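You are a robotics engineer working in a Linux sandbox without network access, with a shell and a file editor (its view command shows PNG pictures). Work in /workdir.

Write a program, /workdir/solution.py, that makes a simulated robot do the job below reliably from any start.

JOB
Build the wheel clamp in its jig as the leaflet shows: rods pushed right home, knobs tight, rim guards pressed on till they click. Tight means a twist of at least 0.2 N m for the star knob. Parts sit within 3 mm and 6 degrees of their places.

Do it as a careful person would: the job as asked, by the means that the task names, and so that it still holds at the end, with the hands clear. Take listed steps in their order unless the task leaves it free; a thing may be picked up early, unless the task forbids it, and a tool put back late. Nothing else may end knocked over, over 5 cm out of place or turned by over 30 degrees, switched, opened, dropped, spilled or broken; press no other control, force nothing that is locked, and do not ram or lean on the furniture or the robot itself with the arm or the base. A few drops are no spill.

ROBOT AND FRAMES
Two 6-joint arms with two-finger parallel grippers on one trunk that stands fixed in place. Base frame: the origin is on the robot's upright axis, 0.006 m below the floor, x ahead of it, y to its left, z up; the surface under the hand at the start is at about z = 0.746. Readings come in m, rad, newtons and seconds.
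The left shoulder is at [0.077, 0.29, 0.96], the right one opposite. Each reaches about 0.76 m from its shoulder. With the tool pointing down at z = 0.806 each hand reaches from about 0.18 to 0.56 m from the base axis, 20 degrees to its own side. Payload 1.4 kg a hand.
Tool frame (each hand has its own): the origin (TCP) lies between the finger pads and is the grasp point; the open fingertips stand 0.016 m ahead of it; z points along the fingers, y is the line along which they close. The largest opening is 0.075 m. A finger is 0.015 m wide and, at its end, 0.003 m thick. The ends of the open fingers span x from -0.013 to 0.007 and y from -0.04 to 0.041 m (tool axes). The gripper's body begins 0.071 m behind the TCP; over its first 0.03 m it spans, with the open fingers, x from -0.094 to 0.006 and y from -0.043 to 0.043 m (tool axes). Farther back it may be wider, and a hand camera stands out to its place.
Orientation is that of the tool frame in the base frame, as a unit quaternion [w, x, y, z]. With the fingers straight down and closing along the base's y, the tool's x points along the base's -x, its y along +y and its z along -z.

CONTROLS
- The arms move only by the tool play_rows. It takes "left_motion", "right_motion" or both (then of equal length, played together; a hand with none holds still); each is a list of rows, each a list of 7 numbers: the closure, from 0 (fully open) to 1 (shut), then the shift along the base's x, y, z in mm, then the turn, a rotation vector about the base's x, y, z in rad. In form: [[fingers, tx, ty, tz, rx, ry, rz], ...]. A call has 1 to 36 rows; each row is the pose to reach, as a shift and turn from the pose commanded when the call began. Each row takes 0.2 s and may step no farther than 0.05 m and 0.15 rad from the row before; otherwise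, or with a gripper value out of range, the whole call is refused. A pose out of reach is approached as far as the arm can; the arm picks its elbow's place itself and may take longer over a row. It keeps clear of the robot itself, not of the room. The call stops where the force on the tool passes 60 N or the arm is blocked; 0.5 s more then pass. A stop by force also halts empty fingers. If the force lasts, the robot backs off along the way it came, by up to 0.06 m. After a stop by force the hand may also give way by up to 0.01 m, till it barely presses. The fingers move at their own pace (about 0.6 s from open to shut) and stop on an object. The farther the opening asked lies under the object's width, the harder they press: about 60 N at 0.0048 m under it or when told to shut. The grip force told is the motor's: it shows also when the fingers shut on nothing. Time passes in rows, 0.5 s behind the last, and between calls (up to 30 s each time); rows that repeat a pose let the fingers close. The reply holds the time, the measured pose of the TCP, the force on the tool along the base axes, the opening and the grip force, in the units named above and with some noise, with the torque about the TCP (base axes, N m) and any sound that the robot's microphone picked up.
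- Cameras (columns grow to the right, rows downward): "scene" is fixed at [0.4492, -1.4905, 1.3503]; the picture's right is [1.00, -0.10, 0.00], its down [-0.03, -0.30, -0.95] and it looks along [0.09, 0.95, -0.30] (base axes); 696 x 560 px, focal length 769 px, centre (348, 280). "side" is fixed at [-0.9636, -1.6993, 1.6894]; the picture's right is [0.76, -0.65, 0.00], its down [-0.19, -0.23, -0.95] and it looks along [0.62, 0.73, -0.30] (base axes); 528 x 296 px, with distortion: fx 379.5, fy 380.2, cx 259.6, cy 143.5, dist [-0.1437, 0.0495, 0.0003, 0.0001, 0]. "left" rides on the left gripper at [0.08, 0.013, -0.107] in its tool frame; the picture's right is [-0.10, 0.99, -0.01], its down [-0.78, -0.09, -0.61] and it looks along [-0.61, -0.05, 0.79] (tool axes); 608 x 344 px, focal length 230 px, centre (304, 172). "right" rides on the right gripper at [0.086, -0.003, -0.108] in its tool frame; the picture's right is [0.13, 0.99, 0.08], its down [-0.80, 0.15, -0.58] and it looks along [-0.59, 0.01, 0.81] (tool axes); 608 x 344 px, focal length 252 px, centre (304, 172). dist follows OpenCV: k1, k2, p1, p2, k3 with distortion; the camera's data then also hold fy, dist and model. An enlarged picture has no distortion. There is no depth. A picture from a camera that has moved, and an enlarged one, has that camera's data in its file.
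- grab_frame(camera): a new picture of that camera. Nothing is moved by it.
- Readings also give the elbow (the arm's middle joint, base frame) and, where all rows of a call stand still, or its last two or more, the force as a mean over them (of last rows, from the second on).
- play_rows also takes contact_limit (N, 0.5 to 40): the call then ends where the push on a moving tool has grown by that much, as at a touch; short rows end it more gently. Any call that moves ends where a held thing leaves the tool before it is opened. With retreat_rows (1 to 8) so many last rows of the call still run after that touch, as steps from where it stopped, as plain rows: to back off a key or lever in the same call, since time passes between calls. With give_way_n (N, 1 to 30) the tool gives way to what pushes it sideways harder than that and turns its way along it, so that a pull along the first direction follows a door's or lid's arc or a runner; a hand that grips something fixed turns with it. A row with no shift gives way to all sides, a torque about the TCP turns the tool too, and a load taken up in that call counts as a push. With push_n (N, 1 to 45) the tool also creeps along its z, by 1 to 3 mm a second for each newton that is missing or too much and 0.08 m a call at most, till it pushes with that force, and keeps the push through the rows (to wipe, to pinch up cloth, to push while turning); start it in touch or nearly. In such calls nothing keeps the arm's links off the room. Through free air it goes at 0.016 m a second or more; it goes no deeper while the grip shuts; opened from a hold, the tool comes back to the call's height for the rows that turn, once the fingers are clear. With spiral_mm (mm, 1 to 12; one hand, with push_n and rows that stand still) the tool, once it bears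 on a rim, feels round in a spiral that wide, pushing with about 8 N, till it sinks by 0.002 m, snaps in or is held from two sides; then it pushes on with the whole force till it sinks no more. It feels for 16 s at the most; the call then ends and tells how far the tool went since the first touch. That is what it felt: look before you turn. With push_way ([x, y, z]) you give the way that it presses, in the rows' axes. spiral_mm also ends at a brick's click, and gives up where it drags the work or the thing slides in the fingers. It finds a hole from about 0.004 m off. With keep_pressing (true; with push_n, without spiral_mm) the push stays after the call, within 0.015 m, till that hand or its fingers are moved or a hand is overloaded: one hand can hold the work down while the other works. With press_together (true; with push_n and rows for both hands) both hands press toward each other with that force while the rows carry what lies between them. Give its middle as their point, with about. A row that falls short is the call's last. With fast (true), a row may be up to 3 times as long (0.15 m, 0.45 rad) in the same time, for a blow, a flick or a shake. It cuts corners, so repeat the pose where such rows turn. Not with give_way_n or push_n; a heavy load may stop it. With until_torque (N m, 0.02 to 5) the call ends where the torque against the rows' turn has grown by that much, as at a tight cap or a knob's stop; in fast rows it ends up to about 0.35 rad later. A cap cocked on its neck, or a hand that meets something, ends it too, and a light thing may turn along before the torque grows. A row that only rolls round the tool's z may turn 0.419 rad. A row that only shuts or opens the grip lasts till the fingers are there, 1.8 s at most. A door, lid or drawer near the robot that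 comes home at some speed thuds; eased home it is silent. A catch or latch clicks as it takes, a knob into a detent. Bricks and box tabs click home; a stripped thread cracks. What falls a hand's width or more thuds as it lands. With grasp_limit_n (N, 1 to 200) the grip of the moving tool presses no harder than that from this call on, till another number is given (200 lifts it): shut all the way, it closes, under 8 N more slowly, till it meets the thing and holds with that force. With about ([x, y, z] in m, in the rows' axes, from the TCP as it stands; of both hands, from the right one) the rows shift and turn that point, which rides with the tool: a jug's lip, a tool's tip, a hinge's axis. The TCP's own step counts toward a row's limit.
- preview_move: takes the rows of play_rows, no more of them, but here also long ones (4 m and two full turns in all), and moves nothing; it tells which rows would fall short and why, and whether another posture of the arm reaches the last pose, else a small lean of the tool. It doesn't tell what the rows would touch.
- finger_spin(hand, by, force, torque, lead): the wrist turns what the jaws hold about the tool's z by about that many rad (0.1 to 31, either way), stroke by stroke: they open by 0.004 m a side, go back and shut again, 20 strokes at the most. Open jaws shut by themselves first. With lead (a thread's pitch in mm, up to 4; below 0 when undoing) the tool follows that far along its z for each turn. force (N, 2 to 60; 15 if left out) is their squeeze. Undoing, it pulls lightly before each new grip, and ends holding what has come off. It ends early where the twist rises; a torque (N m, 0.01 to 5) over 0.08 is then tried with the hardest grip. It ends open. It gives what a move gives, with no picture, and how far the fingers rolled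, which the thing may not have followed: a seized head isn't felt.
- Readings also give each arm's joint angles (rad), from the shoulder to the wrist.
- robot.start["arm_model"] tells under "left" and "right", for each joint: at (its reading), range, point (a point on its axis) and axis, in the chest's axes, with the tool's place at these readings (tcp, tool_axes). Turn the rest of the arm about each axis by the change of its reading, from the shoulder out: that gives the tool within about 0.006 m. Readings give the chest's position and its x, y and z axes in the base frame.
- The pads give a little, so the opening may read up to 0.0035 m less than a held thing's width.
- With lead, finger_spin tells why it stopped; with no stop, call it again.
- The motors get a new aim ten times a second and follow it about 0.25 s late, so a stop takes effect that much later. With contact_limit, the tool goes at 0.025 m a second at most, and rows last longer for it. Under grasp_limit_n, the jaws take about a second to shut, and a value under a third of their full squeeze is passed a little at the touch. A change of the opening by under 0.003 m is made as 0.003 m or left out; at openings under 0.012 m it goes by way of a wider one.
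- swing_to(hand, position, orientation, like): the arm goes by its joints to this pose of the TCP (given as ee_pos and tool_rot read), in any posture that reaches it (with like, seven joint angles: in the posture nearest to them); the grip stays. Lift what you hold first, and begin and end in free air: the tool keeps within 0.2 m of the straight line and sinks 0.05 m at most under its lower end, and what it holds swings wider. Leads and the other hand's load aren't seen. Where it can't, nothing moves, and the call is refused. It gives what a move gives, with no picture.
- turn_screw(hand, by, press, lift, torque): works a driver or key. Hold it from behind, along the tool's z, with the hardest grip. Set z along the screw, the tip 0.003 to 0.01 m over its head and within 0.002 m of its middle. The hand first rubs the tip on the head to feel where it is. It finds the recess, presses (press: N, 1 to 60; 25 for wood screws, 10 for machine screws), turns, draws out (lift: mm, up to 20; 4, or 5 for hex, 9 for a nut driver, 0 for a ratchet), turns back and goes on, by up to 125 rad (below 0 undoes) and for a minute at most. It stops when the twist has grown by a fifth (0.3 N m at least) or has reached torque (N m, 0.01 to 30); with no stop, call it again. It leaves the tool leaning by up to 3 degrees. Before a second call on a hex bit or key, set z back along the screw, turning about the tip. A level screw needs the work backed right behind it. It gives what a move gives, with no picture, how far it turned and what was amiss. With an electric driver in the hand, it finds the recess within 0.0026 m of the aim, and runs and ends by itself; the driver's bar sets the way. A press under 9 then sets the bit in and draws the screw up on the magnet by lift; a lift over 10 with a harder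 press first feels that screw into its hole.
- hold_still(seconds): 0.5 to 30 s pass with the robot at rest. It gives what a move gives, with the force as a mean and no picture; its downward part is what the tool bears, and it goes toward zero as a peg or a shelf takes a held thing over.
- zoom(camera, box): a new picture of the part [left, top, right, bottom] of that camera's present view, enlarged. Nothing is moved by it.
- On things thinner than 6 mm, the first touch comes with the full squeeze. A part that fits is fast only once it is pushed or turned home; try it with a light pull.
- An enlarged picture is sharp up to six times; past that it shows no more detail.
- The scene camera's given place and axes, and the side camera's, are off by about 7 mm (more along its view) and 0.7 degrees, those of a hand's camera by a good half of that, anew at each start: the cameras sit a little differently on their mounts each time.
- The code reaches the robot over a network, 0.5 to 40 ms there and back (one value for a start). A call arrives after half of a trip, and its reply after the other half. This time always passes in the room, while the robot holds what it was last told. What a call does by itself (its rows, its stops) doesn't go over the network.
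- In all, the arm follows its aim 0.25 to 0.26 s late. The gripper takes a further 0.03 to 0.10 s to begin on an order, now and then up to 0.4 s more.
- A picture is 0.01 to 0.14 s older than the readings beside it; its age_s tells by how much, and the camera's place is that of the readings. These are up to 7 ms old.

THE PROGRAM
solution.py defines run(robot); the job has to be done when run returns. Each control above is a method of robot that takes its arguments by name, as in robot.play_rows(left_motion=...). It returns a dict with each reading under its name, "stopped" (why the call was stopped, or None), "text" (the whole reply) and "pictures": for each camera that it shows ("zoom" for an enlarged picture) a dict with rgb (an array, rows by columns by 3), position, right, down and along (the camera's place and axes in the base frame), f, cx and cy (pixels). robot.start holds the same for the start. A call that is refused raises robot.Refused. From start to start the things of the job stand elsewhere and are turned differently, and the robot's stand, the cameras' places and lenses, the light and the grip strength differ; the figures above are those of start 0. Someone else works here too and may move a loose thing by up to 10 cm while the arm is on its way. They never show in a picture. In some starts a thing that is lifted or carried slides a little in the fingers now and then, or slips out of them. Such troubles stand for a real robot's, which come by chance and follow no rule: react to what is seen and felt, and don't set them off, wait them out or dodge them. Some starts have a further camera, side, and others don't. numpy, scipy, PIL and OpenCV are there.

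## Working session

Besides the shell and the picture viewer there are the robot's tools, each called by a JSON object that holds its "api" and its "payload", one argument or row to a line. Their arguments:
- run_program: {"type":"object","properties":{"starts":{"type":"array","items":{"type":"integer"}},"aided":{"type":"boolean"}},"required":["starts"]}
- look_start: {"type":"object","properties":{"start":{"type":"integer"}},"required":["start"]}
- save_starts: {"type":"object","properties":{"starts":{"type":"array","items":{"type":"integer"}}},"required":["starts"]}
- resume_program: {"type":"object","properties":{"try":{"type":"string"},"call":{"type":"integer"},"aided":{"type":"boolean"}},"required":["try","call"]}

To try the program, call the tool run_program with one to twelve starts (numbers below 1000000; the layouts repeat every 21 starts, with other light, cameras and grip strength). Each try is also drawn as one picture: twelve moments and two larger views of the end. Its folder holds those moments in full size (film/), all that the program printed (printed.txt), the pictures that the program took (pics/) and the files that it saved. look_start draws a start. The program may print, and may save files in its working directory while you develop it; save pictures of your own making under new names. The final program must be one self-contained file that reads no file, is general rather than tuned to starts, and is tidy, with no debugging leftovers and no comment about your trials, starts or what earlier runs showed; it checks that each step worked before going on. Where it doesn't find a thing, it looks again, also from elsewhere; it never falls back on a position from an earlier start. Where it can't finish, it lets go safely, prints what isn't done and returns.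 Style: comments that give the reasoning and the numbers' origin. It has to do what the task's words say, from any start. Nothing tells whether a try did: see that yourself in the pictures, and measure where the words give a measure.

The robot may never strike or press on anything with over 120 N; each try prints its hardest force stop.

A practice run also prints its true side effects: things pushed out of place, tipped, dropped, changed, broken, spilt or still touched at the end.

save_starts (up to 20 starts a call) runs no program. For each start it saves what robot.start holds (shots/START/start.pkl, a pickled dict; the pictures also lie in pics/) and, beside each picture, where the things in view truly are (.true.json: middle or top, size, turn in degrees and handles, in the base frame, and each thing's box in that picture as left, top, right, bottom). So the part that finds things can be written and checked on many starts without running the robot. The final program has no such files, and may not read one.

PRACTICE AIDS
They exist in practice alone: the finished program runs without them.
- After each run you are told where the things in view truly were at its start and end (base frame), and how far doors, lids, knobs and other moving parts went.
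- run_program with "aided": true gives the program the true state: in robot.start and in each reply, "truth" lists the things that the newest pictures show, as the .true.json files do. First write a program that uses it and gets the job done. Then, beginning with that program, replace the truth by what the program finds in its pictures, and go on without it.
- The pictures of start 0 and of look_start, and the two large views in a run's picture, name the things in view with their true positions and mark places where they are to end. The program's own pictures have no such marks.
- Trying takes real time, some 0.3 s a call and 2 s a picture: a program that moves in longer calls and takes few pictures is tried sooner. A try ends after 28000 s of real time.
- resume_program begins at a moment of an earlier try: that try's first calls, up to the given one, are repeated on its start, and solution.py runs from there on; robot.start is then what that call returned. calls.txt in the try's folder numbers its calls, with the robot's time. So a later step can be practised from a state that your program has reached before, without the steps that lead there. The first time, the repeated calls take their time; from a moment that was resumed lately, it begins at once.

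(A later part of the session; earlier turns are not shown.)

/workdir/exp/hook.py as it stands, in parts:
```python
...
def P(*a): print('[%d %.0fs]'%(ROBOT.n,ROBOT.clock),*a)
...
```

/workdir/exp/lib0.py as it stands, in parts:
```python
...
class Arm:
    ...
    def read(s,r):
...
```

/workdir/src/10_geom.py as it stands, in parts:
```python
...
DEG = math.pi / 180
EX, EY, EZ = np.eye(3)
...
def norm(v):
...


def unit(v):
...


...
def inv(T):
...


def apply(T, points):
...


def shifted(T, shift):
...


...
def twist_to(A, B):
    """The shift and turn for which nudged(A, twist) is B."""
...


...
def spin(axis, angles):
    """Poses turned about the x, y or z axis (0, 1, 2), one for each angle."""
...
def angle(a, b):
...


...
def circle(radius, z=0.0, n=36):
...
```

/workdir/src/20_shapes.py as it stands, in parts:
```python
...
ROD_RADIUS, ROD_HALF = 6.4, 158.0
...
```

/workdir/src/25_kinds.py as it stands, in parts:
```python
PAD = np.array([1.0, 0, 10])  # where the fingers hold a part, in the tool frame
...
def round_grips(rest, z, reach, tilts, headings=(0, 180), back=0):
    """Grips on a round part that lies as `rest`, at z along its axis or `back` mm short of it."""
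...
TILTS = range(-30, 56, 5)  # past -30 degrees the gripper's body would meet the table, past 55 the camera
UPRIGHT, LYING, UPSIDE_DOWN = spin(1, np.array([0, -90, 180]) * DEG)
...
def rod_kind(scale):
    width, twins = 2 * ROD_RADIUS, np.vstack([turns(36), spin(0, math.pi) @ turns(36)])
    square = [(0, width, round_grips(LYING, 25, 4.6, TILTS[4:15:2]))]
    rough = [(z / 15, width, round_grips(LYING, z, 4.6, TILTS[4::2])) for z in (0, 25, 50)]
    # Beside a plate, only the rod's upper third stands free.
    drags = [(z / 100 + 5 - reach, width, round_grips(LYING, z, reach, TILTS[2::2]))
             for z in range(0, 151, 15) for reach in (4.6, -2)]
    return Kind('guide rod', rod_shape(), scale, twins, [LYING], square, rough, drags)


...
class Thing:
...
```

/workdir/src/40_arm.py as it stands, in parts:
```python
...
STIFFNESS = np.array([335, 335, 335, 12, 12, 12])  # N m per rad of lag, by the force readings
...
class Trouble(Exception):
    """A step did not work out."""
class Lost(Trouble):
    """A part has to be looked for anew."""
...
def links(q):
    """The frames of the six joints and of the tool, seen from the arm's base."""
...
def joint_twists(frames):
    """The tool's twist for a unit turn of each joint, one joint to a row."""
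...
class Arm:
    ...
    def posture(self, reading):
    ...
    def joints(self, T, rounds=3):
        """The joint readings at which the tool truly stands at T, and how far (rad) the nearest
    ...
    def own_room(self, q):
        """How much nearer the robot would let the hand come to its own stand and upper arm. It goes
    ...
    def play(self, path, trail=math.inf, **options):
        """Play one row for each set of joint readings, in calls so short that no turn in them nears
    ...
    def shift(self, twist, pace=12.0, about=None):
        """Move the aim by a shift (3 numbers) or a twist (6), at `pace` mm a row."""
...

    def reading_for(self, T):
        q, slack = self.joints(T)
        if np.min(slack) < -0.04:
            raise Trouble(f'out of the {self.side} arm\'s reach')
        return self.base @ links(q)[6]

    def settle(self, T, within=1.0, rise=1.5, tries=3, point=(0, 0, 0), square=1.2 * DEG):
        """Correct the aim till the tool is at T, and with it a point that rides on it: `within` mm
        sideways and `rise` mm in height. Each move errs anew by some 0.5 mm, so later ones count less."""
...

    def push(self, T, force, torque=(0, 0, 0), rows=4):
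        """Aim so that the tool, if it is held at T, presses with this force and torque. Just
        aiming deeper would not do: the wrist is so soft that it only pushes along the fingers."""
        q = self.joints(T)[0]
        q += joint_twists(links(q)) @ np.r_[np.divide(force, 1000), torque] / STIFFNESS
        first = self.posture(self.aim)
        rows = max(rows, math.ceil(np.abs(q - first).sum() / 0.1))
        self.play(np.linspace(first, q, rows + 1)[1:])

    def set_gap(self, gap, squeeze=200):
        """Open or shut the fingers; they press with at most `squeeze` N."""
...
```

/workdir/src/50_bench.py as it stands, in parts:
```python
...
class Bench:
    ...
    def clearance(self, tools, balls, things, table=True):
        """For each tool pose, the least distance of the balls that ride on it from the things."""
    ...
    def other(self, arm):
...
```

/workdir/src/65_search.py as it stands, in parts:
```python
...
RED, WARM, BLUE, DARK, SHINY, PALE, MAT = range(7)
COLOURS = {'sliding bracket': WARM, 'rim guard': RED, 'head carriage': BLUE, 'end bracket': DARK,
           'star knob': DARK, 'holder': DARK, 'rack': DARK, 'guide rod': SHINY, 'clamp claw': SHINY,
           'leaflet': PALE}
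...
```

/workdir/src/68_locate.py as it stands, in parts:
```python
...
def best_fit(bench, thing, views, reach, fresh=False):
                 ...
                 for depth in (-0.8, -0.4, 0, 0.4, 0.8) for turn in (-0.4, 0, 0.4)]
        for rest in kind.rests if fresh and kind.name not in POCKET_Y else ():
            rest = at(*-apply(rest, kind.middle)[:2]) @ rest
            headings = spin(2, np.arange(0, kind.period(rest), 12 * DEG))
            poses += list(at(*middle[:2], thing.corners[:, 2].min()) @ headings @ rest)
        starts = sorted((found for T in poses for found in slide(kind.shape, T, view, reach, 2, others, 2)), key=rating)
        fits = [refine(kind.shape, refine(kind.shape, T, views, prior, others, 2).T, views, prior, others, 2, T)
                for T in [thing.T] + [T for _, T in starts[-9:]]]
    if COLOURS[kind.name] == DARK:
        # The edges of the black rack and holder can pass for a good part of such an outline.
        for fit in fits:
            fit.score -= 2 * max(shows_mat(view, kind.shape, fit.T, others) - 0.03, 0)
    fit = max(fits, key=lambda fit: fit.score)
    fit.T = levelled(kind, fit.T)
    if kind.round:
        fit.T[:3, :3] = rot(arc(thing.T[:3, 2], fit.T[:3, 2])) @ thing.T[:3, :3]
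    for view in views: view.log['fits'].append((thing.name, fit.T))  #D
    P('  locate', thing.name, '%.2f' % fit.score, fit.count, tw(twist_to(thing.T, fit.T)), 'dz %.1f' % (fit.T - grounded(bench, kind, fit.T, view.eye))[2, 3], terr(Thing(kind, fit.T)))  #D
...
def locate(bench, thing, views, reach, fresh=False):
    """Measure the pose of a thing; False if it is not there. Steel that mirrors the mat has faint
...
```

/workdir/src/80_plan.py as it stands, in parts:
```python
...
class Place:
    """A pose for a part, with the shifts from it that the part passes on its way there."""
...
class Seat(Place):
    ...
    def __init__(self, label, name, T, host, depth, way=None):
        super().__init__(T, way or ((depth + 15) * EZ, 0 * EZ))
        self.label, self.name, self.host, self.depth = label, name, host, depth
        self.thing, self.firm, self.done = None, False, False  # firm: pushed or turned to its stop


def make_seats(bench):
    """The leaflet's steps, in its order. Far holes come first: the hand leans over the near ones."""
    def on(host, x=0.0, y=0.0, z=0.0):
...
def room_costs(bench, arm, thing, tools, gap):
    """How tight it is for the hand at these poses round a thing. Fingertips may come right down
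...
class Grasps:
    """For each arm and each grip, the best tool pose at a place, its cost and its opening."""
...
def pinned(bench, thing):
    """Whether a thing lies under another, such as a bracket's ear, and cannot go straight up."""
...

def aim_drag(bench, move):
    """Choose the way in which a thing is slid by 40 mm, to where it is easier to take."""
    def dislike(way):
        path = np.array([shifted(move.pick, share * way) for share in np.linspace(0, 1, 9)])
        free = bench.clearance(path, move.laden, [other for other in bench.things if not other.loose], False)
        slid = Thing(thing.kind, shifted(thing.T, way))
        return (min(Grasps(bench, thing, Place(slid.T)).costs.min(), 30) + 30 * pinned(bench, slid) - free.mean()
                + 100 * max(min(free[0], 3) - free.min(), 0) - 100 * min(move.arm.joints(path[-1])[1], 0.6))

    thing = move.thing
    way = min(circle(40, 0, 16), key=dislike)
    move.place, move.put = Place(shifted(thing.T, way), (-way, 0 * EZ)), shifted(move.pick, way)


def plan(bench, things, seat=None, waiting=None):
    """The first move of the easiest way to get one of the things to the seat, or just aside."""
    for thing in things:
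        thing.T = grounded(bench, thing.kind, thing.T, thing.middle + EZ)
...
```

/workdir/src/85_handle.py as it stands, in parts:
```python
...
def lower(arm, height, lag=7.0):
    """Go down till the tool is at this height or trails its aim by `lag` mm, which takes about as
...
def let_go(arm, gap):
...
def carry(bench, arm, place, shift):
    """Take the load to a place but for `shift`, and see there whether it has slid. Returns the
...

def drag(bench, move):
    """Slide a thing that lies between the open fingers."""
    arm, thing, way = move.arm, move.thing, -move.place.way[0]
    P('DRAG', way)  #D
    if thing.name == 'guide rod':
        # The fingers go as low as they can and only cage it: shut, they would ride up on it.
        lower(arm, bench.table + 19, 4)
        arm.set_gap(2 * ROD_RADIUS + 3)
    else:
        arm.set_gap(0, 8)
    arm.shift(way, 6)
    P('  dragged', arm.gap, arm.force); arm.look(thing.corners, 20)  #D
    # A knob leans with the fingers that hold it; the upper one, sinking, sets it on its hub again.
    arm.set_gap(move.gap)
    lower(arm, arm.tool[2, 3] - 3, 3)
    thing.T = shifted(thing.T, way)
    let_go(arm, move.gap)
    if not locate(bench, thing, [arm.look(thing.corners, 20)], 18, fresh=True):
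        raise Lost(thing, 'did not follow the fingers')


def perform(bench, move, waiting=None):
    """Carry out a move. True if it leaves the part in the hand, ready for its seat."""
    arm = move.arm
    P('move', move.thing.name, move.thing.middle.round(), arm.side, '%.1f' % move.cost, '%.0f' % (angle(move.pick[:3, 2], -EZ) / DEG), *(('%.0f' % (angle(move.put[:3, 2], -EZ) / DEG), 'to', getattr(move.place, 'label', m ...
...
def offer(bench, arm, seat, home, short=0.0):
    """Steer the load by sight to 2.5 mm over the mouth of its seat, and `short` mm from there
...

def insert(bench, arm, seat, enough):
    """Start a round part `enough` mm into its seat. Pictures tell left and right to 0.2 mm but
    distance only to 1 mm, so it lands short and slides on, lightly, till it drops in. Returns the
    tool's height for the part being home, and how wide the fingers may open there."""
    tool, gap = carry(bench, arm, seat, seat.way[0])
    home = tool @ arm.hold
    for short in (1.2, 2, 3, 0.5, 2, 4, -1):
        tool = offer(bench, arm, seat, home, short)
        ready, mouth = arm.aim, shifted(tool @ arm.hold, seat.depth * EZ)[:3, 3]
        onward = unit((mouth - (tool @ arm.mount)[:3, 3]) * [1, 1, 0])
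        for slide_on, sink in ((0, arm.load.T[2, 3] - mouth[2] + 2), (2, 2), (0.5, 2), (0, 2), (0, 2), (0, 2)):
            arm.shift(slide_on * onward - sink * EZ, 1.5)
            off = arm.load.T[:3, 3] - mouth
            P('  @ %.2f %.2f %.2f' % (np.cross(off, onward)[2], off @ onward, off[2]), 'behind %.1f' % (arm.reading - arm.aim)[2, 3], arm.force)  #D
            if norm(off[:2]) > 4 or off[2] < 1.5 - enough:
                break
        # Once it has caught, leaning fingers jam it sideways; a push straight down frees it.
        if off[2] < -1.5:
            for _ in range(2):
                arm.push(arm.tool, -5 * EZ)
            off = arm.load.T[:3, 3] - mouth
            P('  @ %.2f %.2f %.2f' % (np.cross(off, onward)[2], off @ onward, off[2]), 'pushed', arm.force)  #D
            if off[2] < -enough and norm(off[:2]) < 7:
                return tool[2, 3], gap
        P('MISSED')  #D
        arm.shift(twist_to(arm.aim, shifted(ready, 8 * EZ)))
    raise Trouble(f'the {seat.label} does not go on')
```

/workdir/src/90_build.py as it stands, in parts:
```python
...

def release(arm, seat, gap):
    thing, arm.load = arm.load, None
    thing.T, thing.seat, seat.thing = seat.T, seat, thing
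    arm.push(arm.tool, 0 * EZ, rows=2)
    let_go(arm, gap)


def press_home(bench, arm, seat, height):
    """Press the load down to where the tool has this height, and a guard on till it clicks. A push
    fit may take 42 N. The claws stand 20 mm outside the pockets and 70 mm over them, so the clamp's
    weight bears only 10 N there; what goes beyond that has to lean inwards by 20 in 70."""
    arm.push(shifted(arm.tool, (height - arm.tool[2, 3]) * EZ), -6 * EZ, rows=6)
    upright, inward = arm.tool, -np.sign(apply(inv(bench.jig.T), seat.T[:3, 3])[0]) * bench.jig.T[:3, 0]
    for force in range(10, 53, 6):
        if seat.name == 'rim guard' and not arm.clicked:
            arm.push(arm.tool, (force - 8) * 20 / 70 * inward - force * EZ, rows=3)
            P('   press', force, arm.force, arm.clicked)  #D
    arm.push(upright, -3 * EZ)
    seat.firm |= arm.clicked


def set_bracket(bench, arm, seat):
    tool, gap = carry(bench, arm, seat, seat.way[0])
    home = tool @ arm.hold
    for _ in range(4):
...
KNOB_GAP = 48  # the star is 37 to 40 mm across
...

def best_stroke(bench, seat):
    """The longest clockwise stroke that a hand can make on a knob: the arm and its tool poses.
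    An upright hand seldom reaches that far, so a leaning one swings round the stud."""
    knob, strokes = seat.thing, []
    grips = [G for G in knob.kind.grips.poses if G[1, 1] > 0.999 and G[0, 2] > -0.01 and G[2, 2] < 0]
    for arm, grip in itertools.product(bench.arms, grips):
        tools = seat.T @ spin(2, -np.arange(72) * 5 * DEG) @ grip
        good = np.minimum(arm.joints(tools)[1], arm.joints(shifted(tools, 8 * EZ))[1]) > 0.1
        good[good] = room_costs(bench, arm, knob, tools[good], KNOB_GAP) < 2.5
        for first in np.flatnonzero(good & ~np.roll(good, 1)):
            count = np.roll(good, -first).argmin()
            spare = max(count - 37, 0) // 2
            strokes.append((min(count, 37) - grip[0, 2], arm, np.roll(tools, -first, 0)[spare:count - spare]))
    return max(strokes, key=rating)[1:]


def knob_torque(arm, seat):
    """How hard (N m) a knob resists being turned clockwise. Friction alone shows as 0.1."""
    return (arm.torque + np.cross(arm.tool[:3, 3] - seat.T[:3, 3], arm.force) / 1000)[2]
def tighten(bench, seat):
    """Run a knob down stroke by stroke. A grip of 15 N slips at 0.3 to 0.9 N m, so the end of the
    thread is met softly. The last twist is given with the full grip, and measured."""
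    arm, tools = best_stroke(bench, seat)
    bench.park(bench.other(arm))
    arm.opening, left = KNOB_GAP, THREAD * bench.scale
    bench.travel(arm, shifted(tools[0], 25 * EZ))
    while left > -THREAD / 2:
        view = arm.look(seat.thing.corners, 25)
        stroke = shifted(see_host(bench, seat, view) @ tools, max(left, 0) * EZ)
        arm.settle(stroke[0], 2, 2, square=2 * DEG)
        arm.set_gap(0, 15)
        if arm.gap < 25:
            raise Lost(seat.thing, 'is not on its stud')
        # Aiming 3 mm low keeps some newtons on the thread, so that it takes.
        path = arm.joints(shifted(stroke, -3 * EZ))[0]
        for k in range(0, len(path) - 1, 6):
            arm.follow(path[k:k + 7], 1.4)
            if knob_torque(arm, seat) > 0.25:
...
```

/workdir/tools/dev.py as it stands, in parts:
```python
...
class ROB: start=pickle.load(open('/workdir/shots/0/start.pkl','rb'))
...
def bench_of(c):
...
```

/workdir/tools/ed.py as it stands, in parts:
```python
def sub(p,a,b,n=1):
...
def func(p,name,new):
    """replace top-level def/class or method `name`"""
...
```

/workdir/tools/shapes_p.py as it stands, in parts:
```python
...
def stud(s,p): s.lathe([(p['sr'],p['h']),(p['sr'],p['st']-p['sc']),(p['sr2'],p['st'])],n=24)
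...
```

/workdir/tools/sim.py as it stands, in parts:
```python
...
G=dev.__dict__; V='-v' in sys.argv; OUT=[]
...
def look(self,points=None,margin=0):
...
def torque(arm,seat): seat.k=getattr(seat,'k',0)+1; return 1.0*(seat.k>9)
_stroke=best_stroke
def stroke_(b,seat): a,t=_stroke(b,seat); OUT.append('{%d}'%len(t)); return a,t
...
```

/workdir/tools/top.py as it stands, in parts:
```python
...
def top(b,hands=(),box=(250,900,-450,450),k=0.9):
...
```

```bash
cd /workdir && cat tools/dev.py | head -60; cat tools/ed.py; cat tools/sm; ls; ls tries | tail -12
```

```text
import sys,glob,pickle,time; sys.path.insert(0,'/workdir/tools')
for _f in sorted(glob.glob('/workdir/src/*.py')): exec(compile(open(_f).read(),_f,'exec'))
from vw import mont
np.set_printoptions(suppress=True,precision=2,linewidth=170)
def overlay(view,items,others=(),k=1,im=None):
    im=cv2.resize(view.rgb,None,fx=k,fy=k,interpolation=cv2.INTER_CUBIC) if im is None else im
    for j,(sh,T) in enumerate(items):
        _,px,_,_=edge_samples(sh,T,view,others,most=900,spacing=4/k)
        for x,y in np.round((px+.5)*k-.5).astype(int): im[y,x]=[(255,0,255),(255,255,0),(0,255,255)][j%3]
    return im
def rundir(run,start): return glob.glob(f'/workdir/runs/*{run if run!="S" else 14+int(start)//10}_start{start}')[0]
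def load_views(d,tag=None,ns=None):
    out=[]
    files=sorted((f for f in glob.glob(d+'/pics/*.png') if '/000_' not in f),key=lambda f:int(f.split('/')[-1].split('_')[0])); log=pickle.load(open(d+'/log.pkl','rb'))
    for L,fn in zip(log,files[-len(log):]):
        if (tag is None or L.get('tag')==tag) and (ns is None or L['n'] in ns):
            rgb=cv2.imread(fn)[...,::-1].copy()
            v=View(rgb,L['f'],*L['c'],L['T'],[h.moved(inv(L['mount']),1.2) for h in finger_hulls(L['gap'])]); v.log=L; v.n=L['n']; v.arm=L['side']; out.append(v)
    return out
class ROB: start=pickle.load(open('/workdir/shots/0/start.pkl','rb'))
def load_bench(d):
    c=pickle.load(open(d+'/cal.pkl','rb')); b=Bench(ROB)
    for a,e,t in zip(b.arms,c['errors'],c['told']): a.errors=e; a.told_mount=t
    j=c['jig']; b.table,b.scale=j[2],j[4]; b.kinds=make_kinds(b.scale); b.jig=Thing(b.kinds['jig'],at(*j[:3])@spin(2,j[3]))
    b.things=[b.jig,Thing(b.kinds['leaflet'],b.jig.T@at(x=170)),Thing(b.kinds['stand'],np.eye(4))]; b.cal=c
    return b
def tw(t): return np.r_[t[:3],t[3:]/DEG]
def log_truth(d):
    T={}
    for L in pickle.load(open(d+'/log.pkl','rb')):
        for t in L.get('truth') or []: T[(t['name'],round(t['centre'][0]*100),round(t['centre'][1]*100))]=t
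    return list(T.values())
def bench_of(c):
    b=Bench(ROB); b.table,b.scale,b.border,b.unseen=c['table'],c['scale'],c['border'],c['unseen']; b.kinds=make_kinds(b.scale)
    b.things=[Thing(b.kinds[n],T) for n,T,_ in c['things']]; b.jig=b.things[0]; b.seats=make_seats(b)
    for t,(_,_,k) in zip(b.things,c['things']):
        if k is not None: t.seat=b.seats[k]; t.seat.thing=t; t.seat.done=k in c.get('done',[k])
    for a,d in zip(b.arms,c['arms']):
        a.__dict__.update(d); a.reading=a.aim
        if a.load is not None: a.load=b.things[a.load]
    return b
def state(s): return bench_of(pickle.load(open(f'/workdir/exp/state/{s}.pkl','rb')))
def P(*a): print(*a)
def ck(run,start,n=None):
    C=pickle.load(open(rundir(run,start)+'/ckpt.pkl','rb')); return bench_of(C[n or max(C)])
def show(run,start,ns,cols=2,sc=1):
    d=rundir(run,start); C=pickle.load(open(d+'/ckpt.pkl','rb')); kinds=make_kinds(C[max(C)]['scale']) if C else state(int(start)%21).kinds
    V=load_views(d,ns=ns); import os
    if os.path.exists('/workdir/v/a.png'): os.remove('/workdir/v/a.png')
    mont([overlay(v,[(kinds[n].shape,T) for n,T in v.log['fits']]) for v in V],cols,labels=[v.n for v in V],sc=sc)
def sub(p,a,b,n=1):
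    import glob
    p=glob.glob('/workdir/src/%s*'%p)[0] if '/' not in p else p
    s=open(p).read(); assert a in s,(p,a); open(p,'w').write(s.replace(a,b) if n==0 else s.replace(a,b,n))
def func(p,name,new):
    """replace top-level def/class or method `name`"""
    import glob,re
    p=glob.glob('/workdir/src/%s*'%p)[0] if '/' not in p else p
    L=open(p).read().split('\n'); i=[k for k,l in enumerate(L) if re.match(r'\s*(def|class) %s\b'%name,l)]; assert len(i)==1,(p,name,i); i=i[0]
    ind=len(L[i])-len(L[i].lstrip()); j=i+1
    while j<len(L) and (not L[j].strip() or len(L[j])-len(L[j].lstrip())>ind): j+=1
    if new:
        while not L[j-1].strip(): j-=1
    open(p,'w').write('\n'.join(L[:i]+(new.strip('\n').split('\n') if new else [])+L[j:]))
#!/usr/bin/env python3
# sm RUN [START..]: one-line summary per start + troubles
import sys,glob,re
a=sys.argv
for d in sorted(glob.glob(f'/workdir/runs/{a[1]}_start*'),key=lambda d:int(d.split('start')[1])):
    st=d.split('start')[1]
    if a[2:] and st not in a[2:]: continue
    s=open(d+'/printed.txt').read()
    ck=[m for m in re.findall(r'\[(\d+) (\d+)s\] CKPT (.*)',s) if m[2] not in('trouble','early')]
    end=re.search(r'\[(\d+) (\d+)s\] end',s)
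    print(f'== {st}: {len(ck)-1}/15 done; last',ck[-1] if ck else None,'end',end and end.groups(),'missed',s.count('MISSED'),'again',s.count('AGAIN'),'stir',s.count('STIR'),'snap',len(re.findall('snap|click',s)),'thud',s.count('thud'),'moves',s.count('] move'))
    T=re.findall(r'\[(\d+) \d+s\] TROUBLE (.*)',s); last=None; out=[]
    for n,t in T:
        if t.startswith('Traceback'):
            tb=s[s.index(f'[{n} '):]; tb=tb[tb.index('Traceback'):]; L=tb[:tb.index('CKPT')].strip().split('\n'); t=' '.join(x.strip() for x in L if x.startswith('  File'))[-45:]+' '+[x for x in L if 'Error' in x or 'Refused' in x][-1]
        if t!=last: out.append(f'{n} {t[:150]}')
        else: out[-1]+='+'
        last=t
    if out: print('    ',' | '.join(out[:9]))
exp
pics
runs
shots
solution.py
src
start0
tools
vls: cannot access 'tries': No such file or directory
```

```bash
cd /workdir && cat > /tmp/pr.py <<'E'
exec(open('/workdir/tools/dev.py').read())
import re
b=Bench(ROB)
for d in sorted(glob.glob('runs/0[23]*_start*')):
    try: s=open(d+'/printed.txt').read(); PL={p['n']:p for p in pickle.load(open(d+'/play.pkl','rb'))}
    except Exception: continue
    out=[]
    rows=re.findall(r'\[(\d+) \d+s\]\s+press (\d+) \[(.*?)\] (\w+)',s)
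    for k,(n,f,F,c) in enumerate(rows):
        last=k==len(rows)-1 or int(rows[k+1][1])<=int(f)
        if last:
            p=PL[int(n)]; arm=b.arms[p['side']=='left']; t=twist_to(p['reading'],p['aim'])
            out.append('%s%s t%.0f lag%.0f/%.2f'%(f,'' if c=='True' else '!',angle(p['reading'][:3,2],-EZ)/DEG,norm(t[:3]),norm(t[3:])))
    if out: print(d[5:],' | '.join(out))
E
python3 /tmp/pr.py; grep -n "blocked" runs/0*/printed.txt | cut -c1-220 | head -20
```

```text
029_start16 3! t2 lag6/0.01 | 6! t32 lag17/0.06 | 12! t20 lag22/0.07 | 9! t2 lag10/0.04 | 6! t1 lag7/0.03 | 6! t54 lag18/0.06 | 15! t3 lag13/0.03
029_start7 9! t33 lag27/0.09 | 6! t23 lag11/0.03 | 6! t7 lag5/0.02
runs/027_start0/printed.txt:299:   #423 play_rows ['stops so far: 1', 'stopped in row 2 (left hand): the arm was blocked; the commanded pose is now the measured one']
runs/027_start0/printed.txt:321:<run_path>.Trouble: the left arm did not get there (stopped in row 2 (left hand): the arm was blocked; the commanded pose is now the measured one)
runs/036_start12/printed.txt:1957:   #1717 play_rows ['head pan, tilt: [0.031, 1.033]', 'stopped in row 1 (left hand): the arm was blocked; the commanded pose is now the measured one']
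runs/036_start12/printed.txt:1958:[1717 2396s] TROUBLE the left arm did not get there (stopped in row 1 (left hand): the arm was blocked; the commanded pose is now the measured one)
runs/036_start12/printed.txt:1960:Trying again: the left arm did not get there (stopped in row 1 (left hand): the arm was blocked; the commanded pose is now the measured one)
runs/039_start11/printed.txt:517:   #1089 play_rows ['heard: snap', 'stopped in row 3 (right hand): the arm was blocked; the commanded pose is now the measured one']
runs/039_start11/printed.txt:518:[1089 1646s] TROUBLE the right arm did not get there (stopped in row 3 (right hand): the arm was blocked; the commanded pose is now the measured one)
runs/039_start11/printed.txt:520:Trying again: the right arm did not get there (stopped in row 3 (right hand): the arm was blocked; the commanded pose is now the measured one)Traceback (most recent call last):
  File "/tmp/pr.py", line 12, in <module>
    p=PL[int(n)]; arm=b.arms[p['side']=='left']; t=twist_to(p['reading'],p['aim'])
      ~~^^^^^^^^
KeyError: 22
```

```bash
cd /workdir && sed -i 's/if last:/if last and int(n) in PL:/' /tmp/pr.py && python3 /tmp/pr.py; tools/lg 039 11 1075 1090
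```

```text
029_start16 3! t2 lag6/0.01 | 6! t32 lag17/0.06 | 12! t20 lag22/0.07 | 9! t2 lag10/0.04 | 6! t1 lag7/0.03 | 6! t54 lag18/0.06 | 15! t3 lag13/0.03
029_start7 9! t33 lag27/0.09 | 6! t23 lag11/0.03 | 6! t7 lag5/0.02
039_start10 10 t24 lag14/0.06 | 16 t44 lag46/0.21 | 16 t45 lag40/0.19
039_start11 22! t54 lag111/0.40
039_start14 22 t12 lag32/0.12 | 16 t15 lag26/0.11 | 22 t46 lag57/0.25 | 16 t4 lag15/0.06
039_start8 16 t54 lag48/0.22 | 16 t73 lag89/0.34 | 16 t28 lag12/0.06 | 10 t9 lag8/0.03
[1076] hold 0.40 275 [0.02 -0. -0.03 -0.12 -0.04 0.06] gap 17.1
[1076] host 0.00 0 [0. 0. 0. 0. 0. 0.]
[1076] miss across -0.77 along -0.17 [-4.93 -0.4 0.27 -0.07]
[1078] hold 0.41 275 [0.05 0.01 -0.09 -0.04 -0.03 -0.01] gap 17.1
[1078] host 0.00 0 [0. 0. 0. 0. 0. 0.]
[1078] miss across -0.30 along 0.22 [0.37 -0.1 -0.13 -0.06]
[1079] @ 0.68 -0.65 -0.29 behind -1.8 [-0.6 0.2 0.2]
[1080] @ 0.36 2.77 -1.25 behind -0.7 [-6.2 -4.4 0.2]
[1081] @ 0.50 2.33 -3.73 behind -1.2 [-3.7 -2.5 0.3]
[1082] @ 0.38 1.33 -8.91 behind -4.4 [3.1 2.9 1.8]
[1084] @ -1.79 0.17 -13.27 pushed [-2.8 -1.4 8.7]
[1086] press 10 [-4.7 -3. 13.9] False
[1087] press 16 [-0.2 -1.7 19.8] False
[1088] press 22 [4.3 -0.5 25.6] False
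 #1089 play_rows ['heard: snap', 'stopped in row 3 (right hand): the arm was blocked; the commanded pose is now the measured one']
[1089] TROUBLE the right arm did not get there (stopped in row 3 (right hand): the arm was blocked; the commanded pose is now the 
```

```bash
cd /workdir && cp -r src /tmp/src_before_040 && cat > /tmp/e.py <<'E'
import sys; sys.path.insert(0,'tools')
from ed import *
# A
func('90_','best_stroke','''
def best_stroke(bench, seat):
    """The longest clockwise stroke that a hand can make on a knob: the arm and its tool poses.
    An upright hand seldom reaches that far, so a leaning one swings round the stud. Close to its
    joints' limits an arm is less exact, so a stroke there counts for a third."""
    knob, strokes = seat.thing, []
    grips = [G for G in knob.kind.grips.poses if G[1, 1] > 0.999 and G[0, 2] > -0.01 and G[2, 2] < 0]
    for arm, grip in itertools.product(bench.arms, grips):
        tools = seat.T @ spin(2, -np.arange(72) * 5 * DEG) @ grip
        slack = np.minimum(arm.joints(tools)[1], arm.joints(shifted(tools, 8 * EZ))[1])
        roomy = room_costs(bench, arm, knob, tools, KNOB_GAP) < 2.5
        for good, worth in ((roomy & (slack > 0.35), 3), (roomy & (slack > 0.1), 1)):
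            for first in np.flatnonzero(good & ~np.roll(good, 1)):
                count = np.roll(good, -first).argmin()
                spare = max(count - 37, 0) // 2
                strokes.append((worth * min(count, 37) - grip[0, 2], arm, np.roll(tools, -first, 0)[spare:count - spare]))
    return max(strokes, key=rating)[1:]
''')
sub('90_',"""max(left, 0) * EZ)
        arm.settle(stroke[0]""","""max(left, 0) * EZ)
        stroke = stroke[arm.joints(stroke)[1] > 0]
        arm.settle(stroke[0]""")
# B
func('90_','release','''
def release(arm, seat, gap):
    seat.take(arm.load)
    arm.push(arm.tool, 0 * EZ, rows=2)
    let_go(arm, gap)
    seat.thing.T = seat.T
''')
func('90_','press_home','''
def press_home(bench, arm, seat, height):
    """Press the load down to where the tool has this height, and a guard on till it clicks. A push
    fit may take 42 N. The claws stand 20 mm outside the pockets and 70 mm over them, so the clamp's
    weight bears only 10 N there; what goes beyond that has to lean inwards by 20 in 70."""
    seat.take(arm.load)
    arm.push(shifted(arm.tool, (height - arm.tool[2, 3]) * EZ), -6 * EZ, rows=6)
    upright, inward = arm.tool, -np.sign(apply(inv(bench.jig.T), seat.T[:3, 3])[0]) * bench.jig.T[:3, 0]
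    # At full stretch the robot ends the push by itself at some 28 N, and takes the force off.
    with contextlib.suppress(Trouble):
        for force in range(10, 53, 6):
            if seat.name == 'rim guard' and not arm.clicked:
                arm.push(arm.tool, (force - 8) * 20 / 70 * inward - force * EZ, rows=2)
                P('   press', force, arm.force, arm.clicked)  #D
    seat.firm |= arm.clicked
    arm.push(upright, -3 * EZ)
''')
sub('80_',"""False  # firm: pushed or turned to its stop
""","""False  # firm: pushed or turned to its stop

    def take(self, thing):
        self.thing, thing.seat = thing, self
""")
func('40_','push','''
    def push(self, T, force, torque=(0, 0, 0), rows=4):
        """Aim so that the pads, if the tool is held at T, press with this force and torque. Just
        aiming deeper would not do: the wrist is so soft that it only pushes along the fingers."""
        q, force = self.joints(T)[0], np.divide(force, 1000)
        q += joint_twists(links(q)) @ np.r_[force, torque + np.cross(T[:3, :3] @ PAD, force)] / STIFFNESS
        first = self.posture(self.aim)
        rows = max(rows, math.ceil(np.abs(q - first).sum() / 0.1))
        self.play(np.linspace(first, q, rows + 1)[1:])
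''')
# F
func('85_','insert','''
def insert(bench, arm, seat, enough):
    """Start a round part `enough` mm into its seat. Pictures tell left and right to 0.2 mm but
    distance only to 1 mm, so it lands short and slides on, lightly, till it drops in. Returns the
    tool's height for the part being home, and how wide the fingers may open there."""
    tool, gap = carry(bench, arm, seat, seat.way[0])
    home = tool @ arm.hold
    for short in (1, 0, 2, -1, 0.5, 3, -2):
        tool = offer(bench, arm, seat, home, short)
        ready, mouth = arm.aim, shifted(tool @ arm.hold, seat.depth * EZ)[:3, 3]
        onward = unit((mouth - (tool @ arm.mount)[:3, 3]) * [1, 1, 0])
        for slide_on, sink in ((0, arm.load.T[2, 3] - mouth[2] + 2), (2, 2), (0.5, 2), (0, 2), (0, 2), (0, 2)):
            arm.shift(slide_on * onward - sink * EZ, 1.5)
            off = arm.load.T[:3, 3] - mouth
            P('  @ %.2f %.2f %.2f' % (np.cross(off, onward)[2], off @ onward, off[2]), 'behind %.1f' % (arm.reading - arm.aim)[2, 3], arm.force)  #D
            if norm(off[:2]) > 4 or off[2] < 1.5 - enough:
                break
        # Once it has caught, leaning fingers jam it sideways; a push straight down frees it, or
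        # else one that circles a little.
        for aside in [0, 0, *circle(2, 0, 4)] if off[2] < -1.5 else ():
            arm.push(arm.tool, aside - 5.5 * EZ)
            off = arm.load.T[:3, 3] - mouth
            P('  @ %.2f %.2f %.2f' % (np.cross(off, onward)[2], off @ onward, off[2]), 'pushed', arm.force)  #D
            if arm.clicked or off[2] < -enough and norm(off[:2]) < 7:
                return tool[2, 3], gap
            if norm(off[:2]) > 7:
                break
        P('MISSED')  #D
        arm.shift(twist_to(arm.aim, shifted(ready, 8 * EZ)))
    raise Trouble(f'the {seat.label} does not go on')
''')
E
python3 /tmp/e.py; tools/ins 039 all | tail -80 | cut -c1-200 | grep -i knob | head -30; cat tools/sim.py
```

```text
#!/usr/bin/env python3
# sim.py [-v] seeds...: the whole job on a stand-in robot with ideal sight. seed<100: layout as found; else things are moved at random
import sys,traceback; sys.path.insert(0,'/workdir/tools')
import dev; from dev import *
G=dev.__dict__; V='-v' in sys.argv; OUT=[]
class Refused(Exception): pass
class Fake:
    def __init__(s,b): s.b=b; s.cmd={a.side:a.aim.copy() for a in b.arms}; s.gap={a.side:a.gap for a in b.arms}; s.t=0; s.n=0
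    def play_rows(s,**k):
        b=s.b; arm=next(a for a in b.arms if a.side+'_motion' in k); rows=np.array(k[arm.side+'_motion']); c=s.cmd[arm.side]
        Ts=np.array([c]+[nudged(c,r[1:]) for r in rows]); s.t+=.5+.2*len(rows); s.n+=1
        for A,B in zip(Ts,Ts[1:]):
            t=twist_to(A,B)
            if norm(t[:3])>50 or norm(t[3:])>.15: raise Refused('step')
        own=arm.own_room(arm.posture(Ts)).min()
        if own<0: warn('own %.0f'%own)
        gap=75*(1-rows[-1,0])
        if gap<1: gap=max(s.gap[arm.side]-12*(s.gap[arm.side]!=getattr(s,'shut',0)),8); s.shut=gap
        tools=arm.true_pose(Ts[1:]); balls=hand_balls(gap,arm.mount); pad=apply(tools[-1],PAD)
        for t in b.but(arm.load):
            if min(t.distance(np.array([pad,apply(tools[0],PAD)]),20))>12:
                cl=b.clearance(tools,balls,[t],False).min()
                if cl<0: warn('hit %s %.0f'%(t.name,cl))
        s.cmd[arm.side]=Ts[-1]; s.gap[arm.side]=gap; x,y,z,w=Rotation.from_matrix(Ts[-1][:3,:3]).as_quat(); p=arm.side
        return {p+'_tool_rot':[w,x,y,z],p+'_ee_pos':Ts[-1][:3,3]/1000,p+'_finger_gap':gap/1000,p+'_force':[0,0,0],p+'_ft_torque':[0,0,0]}
def where(): return '>'.join(f.name for f in traceback.extract_stack() if '/src/' in f.filename and f.name not in('persist','build_in','play','follow','bring','<genexpr>','perform'))
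def warn(m):
    m='!%s@%s'%(m,where())
    if m not in OUT[-3:]: OUT.append(m)
    if V: print(m)
def P_(*a):
    if V and not str(a[0]).startswith(' '): print(*a)
    if a[0]=='move': OUT.append('%s%s%s%s'%(a[1].split()[-1][:2],a[3][0].upper(),a[4].split('.')[0],'+' if not isinstance(a[-1],str) else '~' if a[-1]=='ROUGH' else '')+(str(a[2][:2]) if float(a[4])>25 else ''))
    if a[0]=='TROUBLE' and 'gone from' not in str(a[1]): OUT.append('!T<%s>'%str(a[1])[-150:])
    if a[0]=='shove' and float(a[2])>12: OUT.append('shove'+a[2])
def look(self,points=None,margin=0):
    v=self.view(); v.log=dict(fits=[]); v.f*=3; v.centre=v.centre*3; v.size=v.size*3; return v
def share(b,t,v,T=None):
    T=t.T if T is None else T
    n=len(edge_samples(t.shape,T,v,b.hulls(t,t.middle),200)[0]); return n/max(len(edge_samples(t.shape,T,v,(),200)[0]),1)
def best_fit_(b,t,views,reach,fresh=False):
    if hasattr(t,'gone'): return Fit(t.T)
    sh=min(share(b,t,v) for v in views)
    if sh<.45: warn('hidden %s %.2f'%(t.name,sh))
    return Fit(t.T,.6*(sh>.25),2)
def seek_(b,kind,near=None):
    t=next(t for t in ALL if t not in b.things and t.name==kind.name); b.unseen=UNSEEN
    look_round(b,circle(150)+[*t.middle[:2],b.table],3)
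    t.T=t.__dict__.pop('gone',t.T); t.lost=False; t.seat=None
    if not inspect(b,t): warn('not inspected')
    b.things.append(t); b.unseen=0
def scatter(b,t,rng,far=100,drop=False):
    for _ in range(200):
        T=t.T
        if drop and t.name not in POCKET_Y and t.name!='guide rod': T=at(*t.middle[:2],b.table)@spin(2,rng.uniform(0,7))@t.kind.rests[rng.integers(len(t.kind.rests))]
        T=shifted(turned(T,rng.uniform(-.3,.3)*EZ),np.r_[unit(rng.normal(size=2))*far*rng.uniform(.3,1),b.table-apply(T,t.shape.corners)[:,2].min()])
        h=next(o for o in b.things if o.name=='holder'); loc=apply(inv(h.T),apply(T,t.shape.corners))
        if (np.abs(loc[:,:2])<[46,106]).all(): T=shifted(T,7.4*b.scale*EZ)
        m=apply(T,t.kind.middle); r=min(norm((m-a.base[:3,3])[:2]) for a in b.arms); r0=min(norm((t.middle-a.base[:3,3])[:2]) for a in b.arms)
        if r<max(690,r0) and b.on_mat(apply(T,t.shape.corners)).min()>3 and b.clearance(shifted(T,2*EZ)[None],t.kind.balls(),b.but(t),False)[0]>1.5 and all(o.distance(apply(T,t.shape.corners)+z*EZ,30).min()>6 for o in b.but(t) if o.loose or o.name=='leaflet' for z in (0,40,80)): return T
    return t.T
_grasp=grasp
def grasp_(b,m):
    if RNG and m.thing.loose and RNG.random()<.06: m.thing.gone=scatter(b,m.thing,RNG,drop=RNG.random()<.5); OUT.append('(moved)')
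    return _grasp(b,m)
def see_host_(b,seat,v):
    sh=share(b,seat.host.thing if seat.host else b.jig,v)
    if sh<.25: warn('host hidden %.1f'%sh)
    return np.eye(4)
def push(self,T,force,*a,**k):
    self.clicked=True
    if force[2]==-5: self.shift(-1.5*EZ)
def torque(arm,seat): seat.k=getattr(seat,'k',0)+1; return 1.0*(seat.k>9)
_stroke=best_stroke
def stroke_(b,seat): a,t=_stroke(b,seat); OUT.append('{%d}'%len(t)); return a,t
Arm.look=look; Arm.push=push
G.update(traceback=traceback,P=P_,terr=lambda t:0,ckpt=lambda *a:None,best_fit=best_fit_,seek=seek_,grasp=grasp_,fit_hold=lambda *a,**k:None,see_host=see_host_,knob_torque=torque,best_stroke=stroke_,
  seen_rise=lambda *a:-1,fit_rod=lambda sh,T,*a:Fit(T,.6,2),print=lambda *a:None)
def make(seed):
    global RNG,ALL
    b=state(seed%20 if seed%20!=18 else 8); b.unseen=0; RNG=np.random.default_rng(seed) if seed>=100 else None
    for t in b.things:
        if t.name in('holder','rack'): t.T=at(*t.T[:2,3],b.table)@spin(2,heading(t.T[:3,0]))
        if t.loose: t.T=grounded(b,t.kind,t.T,t.middle+EZ)
    if RNG:
        o=state(RNG.integers(20))
        for a,c in zip(b.arms,o.arms): a.errors,a.told_mount=c.errors,c.told_mount
        for t in b.things:
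            if t.loose and RNG.random()<.6: t.T=scatter(b,t,RNG,drop=t.name=='rim guard')
    R=Fake(b); ALL=list(b.things)
    for a in b.arms: a.robot=R
    return b
if __name__=='__main__':
  for seed in [int(a) for a in sys.argv[1:] if a[0]!='-']:
    OUT.clear(); t0=time.time(); b=make(seed); res='ok'
    try:
        with contextlib.suppress(Trouble): persist(8,fetch_early,b,[])
        for seat in b.seats: OUT.append('|'); persist(3,build_in,b,seat)
    except Exception as e:
        res='FAIL'
        if not isinstance(e,Trouble): traceback.print_exc()
        pickle.dump(dict(table=b.table,scale=b.scale,border=b.border,unseen=0,things=[(t.name,t.T,t.seat and b.seats.index(t.seat)) for t in b.things],arms=[dict(errors=a.errors,told_mount=a.told_mount,aim=a.aim,opening=a.opening,hold=a.hold,load=a.load and b.things.index(a.load)) for a in b.arms]),open(f'/tmp/fail{seed}.pkl','wb'))
    bad=[o for o in OUT if o[0]=='!' or '[' in o or o.startswith('shove') or o[0]=='{' and int(o[1:-1])<14]
    print(seed,res,'%.0fs/%.0fs'%(time.time()-t0,b.arms[0].robot.t),' '.join(OUT if '-a' in sys.argv else dict.fromkeys(bad)),flush=True)
```

```bash
cd /workdir && cat > /tmp/e.py <<'E'
import sys; sys.path.insert(0,'tools')
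from ed import *
func('40_','reading_for','''
    def reading_for(self, T):
        """Only the joints' limits count here: how near it may come to itself is the robot's affair."""
        q, slack = self.joints(T)
        if slack < min(-0.04, self.own_room(q) / 100):
            raise Trouble(f"out of the {self.side} arm's reach")
        return self.base @ links(q)[6]
''')
sub('25_',"rough = [(z / 15, width, round_grips(LYING, z, 4.6, TILTS[4::2])) for z in (0, 25, 50)]",
"rough = [(z / 15 + 4.6 - reach, width, round_grips(LYING, z, reach, TILTS[2::2])) for z in (0, 25, 50) for reach in (4.6, 2.5)]")
sub('25_',"for reach in (4.6, -2)]","for reach in (4.6, 1, -2)]")
func('80_','aim_drag','''
def aim_drag(bench, move):
    """Choose the way in which a thing is slid, or a rod rolled, to where it is easier to take."""
    def dislike(way):
        path = np.array([shifted(move.pick, share * way) for share in np.linspace(0, 1, 9)])
        free = bench.clearance(path, move.laden, [other for other in bench.things if not other.loose], False)
        slid = Thing(thing.kind, shifted(thing.T, way))
        taking = [Grasps(bench, thing, Place(slid.T), grips).costs.min() + extra
                  for grips, extra in ((thing.kind.grips, 0), (thing.kind.rough, 10)) if len(grips.poses)]
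        return (min(*taking, 50) + 30 * pinned(bench, slid) - free.mean()
                + 100 * max(min(free[0], 3) - free.min(), 0) - 100 * min(move.arm.joints(path[-1])[1], 0.6))

    thing = move.thing
    ways = unit(np.cross(thing.T[:3, 2], [EZ, -EZ])) if thing.name == 'guide rod' else circle(1, 0, 16)
    way = min((length * way for length in (40, 25, 15) for way in ways), key=dislike)
    move.place, move.put = Place(shifted(thing.T, way), (-way, 0 * EZ)), shifted(move.pick, way)
''')
func('85_','drag','''
def drag(bench, move):
    """Slide a thing that lies between the open fingers."""
    arm, thing, way = move.arm, move.thing, -move.place.way[0]
    P('DRAG', way)  #D
    if thing.name == 'guide rod':
        # The fingers go as low as they can and only cage it: shut, they would ride up on it.
        lower(arm, bench.table + 19, 4)
        arm.push(shifted(arm.tool, 1.5 * EZ), 0 * EZ)
        arm.set_gap(2 * ROD_RADIUS * bench.scale + 1)
    else:
        arm.set_gap(0, 8)
    end = shifted(arm.tool, way)
    arm.shift(way, 6)
    arm.settle(end, 3, 3, square=5 * DEG)
    P('  dragged', arm.gap, arm.force); arm.look(thing.corners, 20)  #D
    # A knob leans with the fingers that hold it; the upper one, sinking, sets it on its hub again.
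    arm.set_gap(move.gap)
    lower(arm, arm.tool[2, 3] - 3, 3)
    thing.T = shifted(thing.T, way)
    let_go(arm, move.gap)
    if not locate(bench, thing, [arm.look(thing.corners, 20)], 18, fresh=True):
        raise Lost(thing, 'did not follow the fingers')
''')
sub('68_',"if COLOURS[kind.name] == DARK:","if kind.name == 'star knob':")
sub('68_',"such an outline","a knob's outline")
sub('tools/sim.py',"if force[2]==-5:","if force[2]==-5.5:")
E
python3 /tmp/e.py; tools/lg 039 8 620 628; tools/lg 039 10 114 118; tools/lg 039 13 111 115; tools/show 039 8 625 1; cp v/a.png v/b.png; tools/show 039 10 116,189 2; python3 - <<'E'
import cv2,numpy as np
a=cv2.imread('/workdir/v/a.png');b=cv2.imread('/workdir/v/b.png'); cv2.imwrite('/workdir/v/a.png',cv2.resize(np.hstack([b,a]),None,fx=.7,fy=.7,interpolation=cv2.INTER_AREA))
E
```

```text
[620] locate star knob 0.57 274 [-0.1 0.45 -0.83 0. 0. 0.02] dz -0.8 [-1.8 0.3 -0.8]
[623] locate star knob 0.62 224 [-0.18 -0.13 0.55 0. 0. -0.07] dz -0.3 [-2. 0.1 -0.3]
[625] locate star knob 0.65 193 [0.08 -0.27 0.31 0. -0. 0.01] dz 0.0 [-1.9 -0.1 0. ]
[628] hold 0.69 199 [0.03 0.07 0.37 0.17 -0.35 0.06] gap 30.8
[116] locate end bracket 0.58 366 [1.41 0.33 -1.3 -0.22 -0.85 0.18] dz 0.4 [2. 1.1 -0.1]
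[111] locate guide rod 0.85 2 [6.04 -4.44 4.88 -1.58 0.46 -0.77] dz 3.6 [-3.4 -0. 2.7]
[113] locate end bracket 0.57 363 [0.79 0.67 -2.28 -0.5 -0.57 -0.22] dz -1.0 [-0.1 2.7 -1.8]
```

View /workdir/v/a.png

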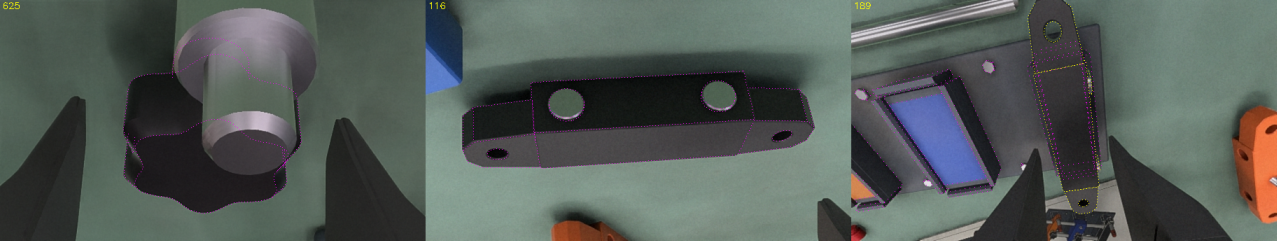

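```bash
cd /workdir && export OMP_NUM_THREADS=1; (python3 tools/sim.py 9 103 119 121 > /tmp/s1.txt 2>&1 &  python3 tools/sim.py 11 105 129 101 > /tmp/s2.txt 2>&1; wait); cut -c1-700 /tmp/s1.txt /tmp/s2.txt
```

```text
9 ok 43s/765s 
103 ok 44s/829s !hidden guide rod 0.44@make_room>grasp>locate !hidden guide rod 0.44@make_room>grasp>inspect_rod !hit sliding bracket -2@make_room>put_down>lower>shift !hit sliding bracket -2@make_room>put_down>let_go>set_gap
119 FAIL 76s/1435s !hit end bracket -2@drag>lower>shift !hit end bracket -2@drag>let_go>set_gap !T<no guide rod could be brought>
121 FAIL 13s/538s !T<a star knob lies where no grip serves>
11 ok 67s/756s !hit rack -1@put_down>lower>shift
105 ok 47s/896s 
129 FAIL 4s/108s !T<a sliding bracket lies where no grip serves>
101 ok 47s/954s !T<no camera can get near enough>
```

```bash
cd /workdir && export OMP_NUM_THREADS=1; cat tools/top.py | head -30; python3 tools/sim.py -v 119 | grep -v "^(\|^seated" | cut -c1-150 | sed -n 1,40p
```

```text
from dev import *
def top(b,hands=(),box=(250,900,-450,450),k=0.9):
    im=np.full((int((box[1]-box[0])*k),int((box[3]-box[2])*k),3),255,np.uint8)
    px=lambda p:np.c_[(box[3]-p[:,1])*k,(box[1]-p[:,0])*k].astype(np.int32)
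    for t in b.things:
        for lo,hi in t.shape.boxes:
            c=apply(t.T,np.array(list(itertools.product(*zip(lo,hi))))); cv2.polylines(im,[cv2.convexHull(px(c))],True,(200,0,0) if t.loose else (0,0,0),1)
    for T,balls in hands:
        c=apply(T,balls[:,:3])
        for p,r,bb in zip(px(c),balls[:,3],balls):
            cl=b.clearance(T[None],bb[None],[t for t in b.things if not t.loose],False)[0]
            cv2.circle(im,tuple(map(int,p)),int(r*k),(255,0,0) if cl<3 else (255,150,0) if cl<14 else (0,150,255),1)
    return im
move rim guard [ 297. -375.  749.] right 5.8 0 ROUGH
move end bracket [559. 370. 748.] left 4.3 20 20 to end bracket
move head carriage [415. 205. 754.] left 5.8 35 35 to head carriage
move sliding bracket [623. 169. 754.] left 8.8 30 30 to [350. 160. 733.]
move sliding bracket [350. 160. 754.] right 4.4 20 20 to sliding bracket
move clamp claw [ 502. -326.  764.] right 3.9 0 0 to [340.  90. 733.]
move guide rod [283.   2. 740.] right 4.1 0 0 to far guide rod
TROUBLE a guide rod is gone from its place
move guide rod [270. -75. 740.] right 4.6 0 0 to far guide rod
short 0.0
shove right 2.4 [ 0.06  0.5  -0.87] [0.1  0.86 0.5 ] None
push [ 0.01 -0.01  0.    0.    0.    0.  ] [0. 0. 0.]
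rod short 0.0 seen 0.0 score 0.60 2
move guide rod [401. -33. 740.] right 0.7 10 10 to [416. -32. 740.]
DRAG [15.    0.22 -0.  ]
!hit end bracket -2@drag>lower>shift
!hit end bracket -2@drag>let_go>set_gap
move guide rod [416. -32. 740.] left 0.7 10 10 to [401. -33. 740.]
DRAG [-15.    -0.22   0.  ]
move guide rod [401. -33. 740.] right 0.7 10 10 to [416. -32. 740.]
DRAG [15.    0.22 -0.  ]
!hit end bracket -2@drag>lower>shift
!hit end bracket -2@drag>let_go>set_gap
move guide rod [416. -32. 740.] left 0.7 10 10 to [401. -33. 740.]
DRAG [-15.    -0.22   0.  ]
move guide rod [401. -33. 740.] right 0.7 10 10 to [416. -32. 740.]
DRAG [15.    0.22 -0.  ]
!hit end bracket -2@drag>lower>shift
!hit end bracket -2@drag>let_go>set_gap
move guide rod [416. -32. 740.] left 0.7 10 10 to [401. -33. 740.]
DRAG [-15.    -0.22   0.  ]
move guide rod [401. -33. 740.] right 0.7 10 10 to [416. -32. 740.]
DRAG [15.    0.22 -0.  ]
!hit end bracket -2@drag>lower>shift
!hit end bracket -2@drag>let_go>set_gap
move guide rod [416. -32. 740.] left 0.7 10 10 to [401. -33. 740.]
DRAG [-15.    -0.22   0.  ]
move guide rod [401. -33. 740.] right 0.7 10 10 to [416. -32. 740.]
DRAG [15.    0.22 -0.  ]
!hit end bracket -2@drag>lower>shift
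```

```bash
cd /workdir && cat > /tmp/t.py <<'E'
import sys; sys.path.insert(0,'tools')
from top import *
ims=[top(bench_of(pickle.load(open(f'/tmp/fail{s}.pkl','rb'))),box=(150,900,-550,550),k=.55) for s in (119,121,129)]
cv2.imwrite('v/a.png',np.hstack(ims)[...,::-1])
E
python3 /tmp/t.py
```

```text
(no output)
```

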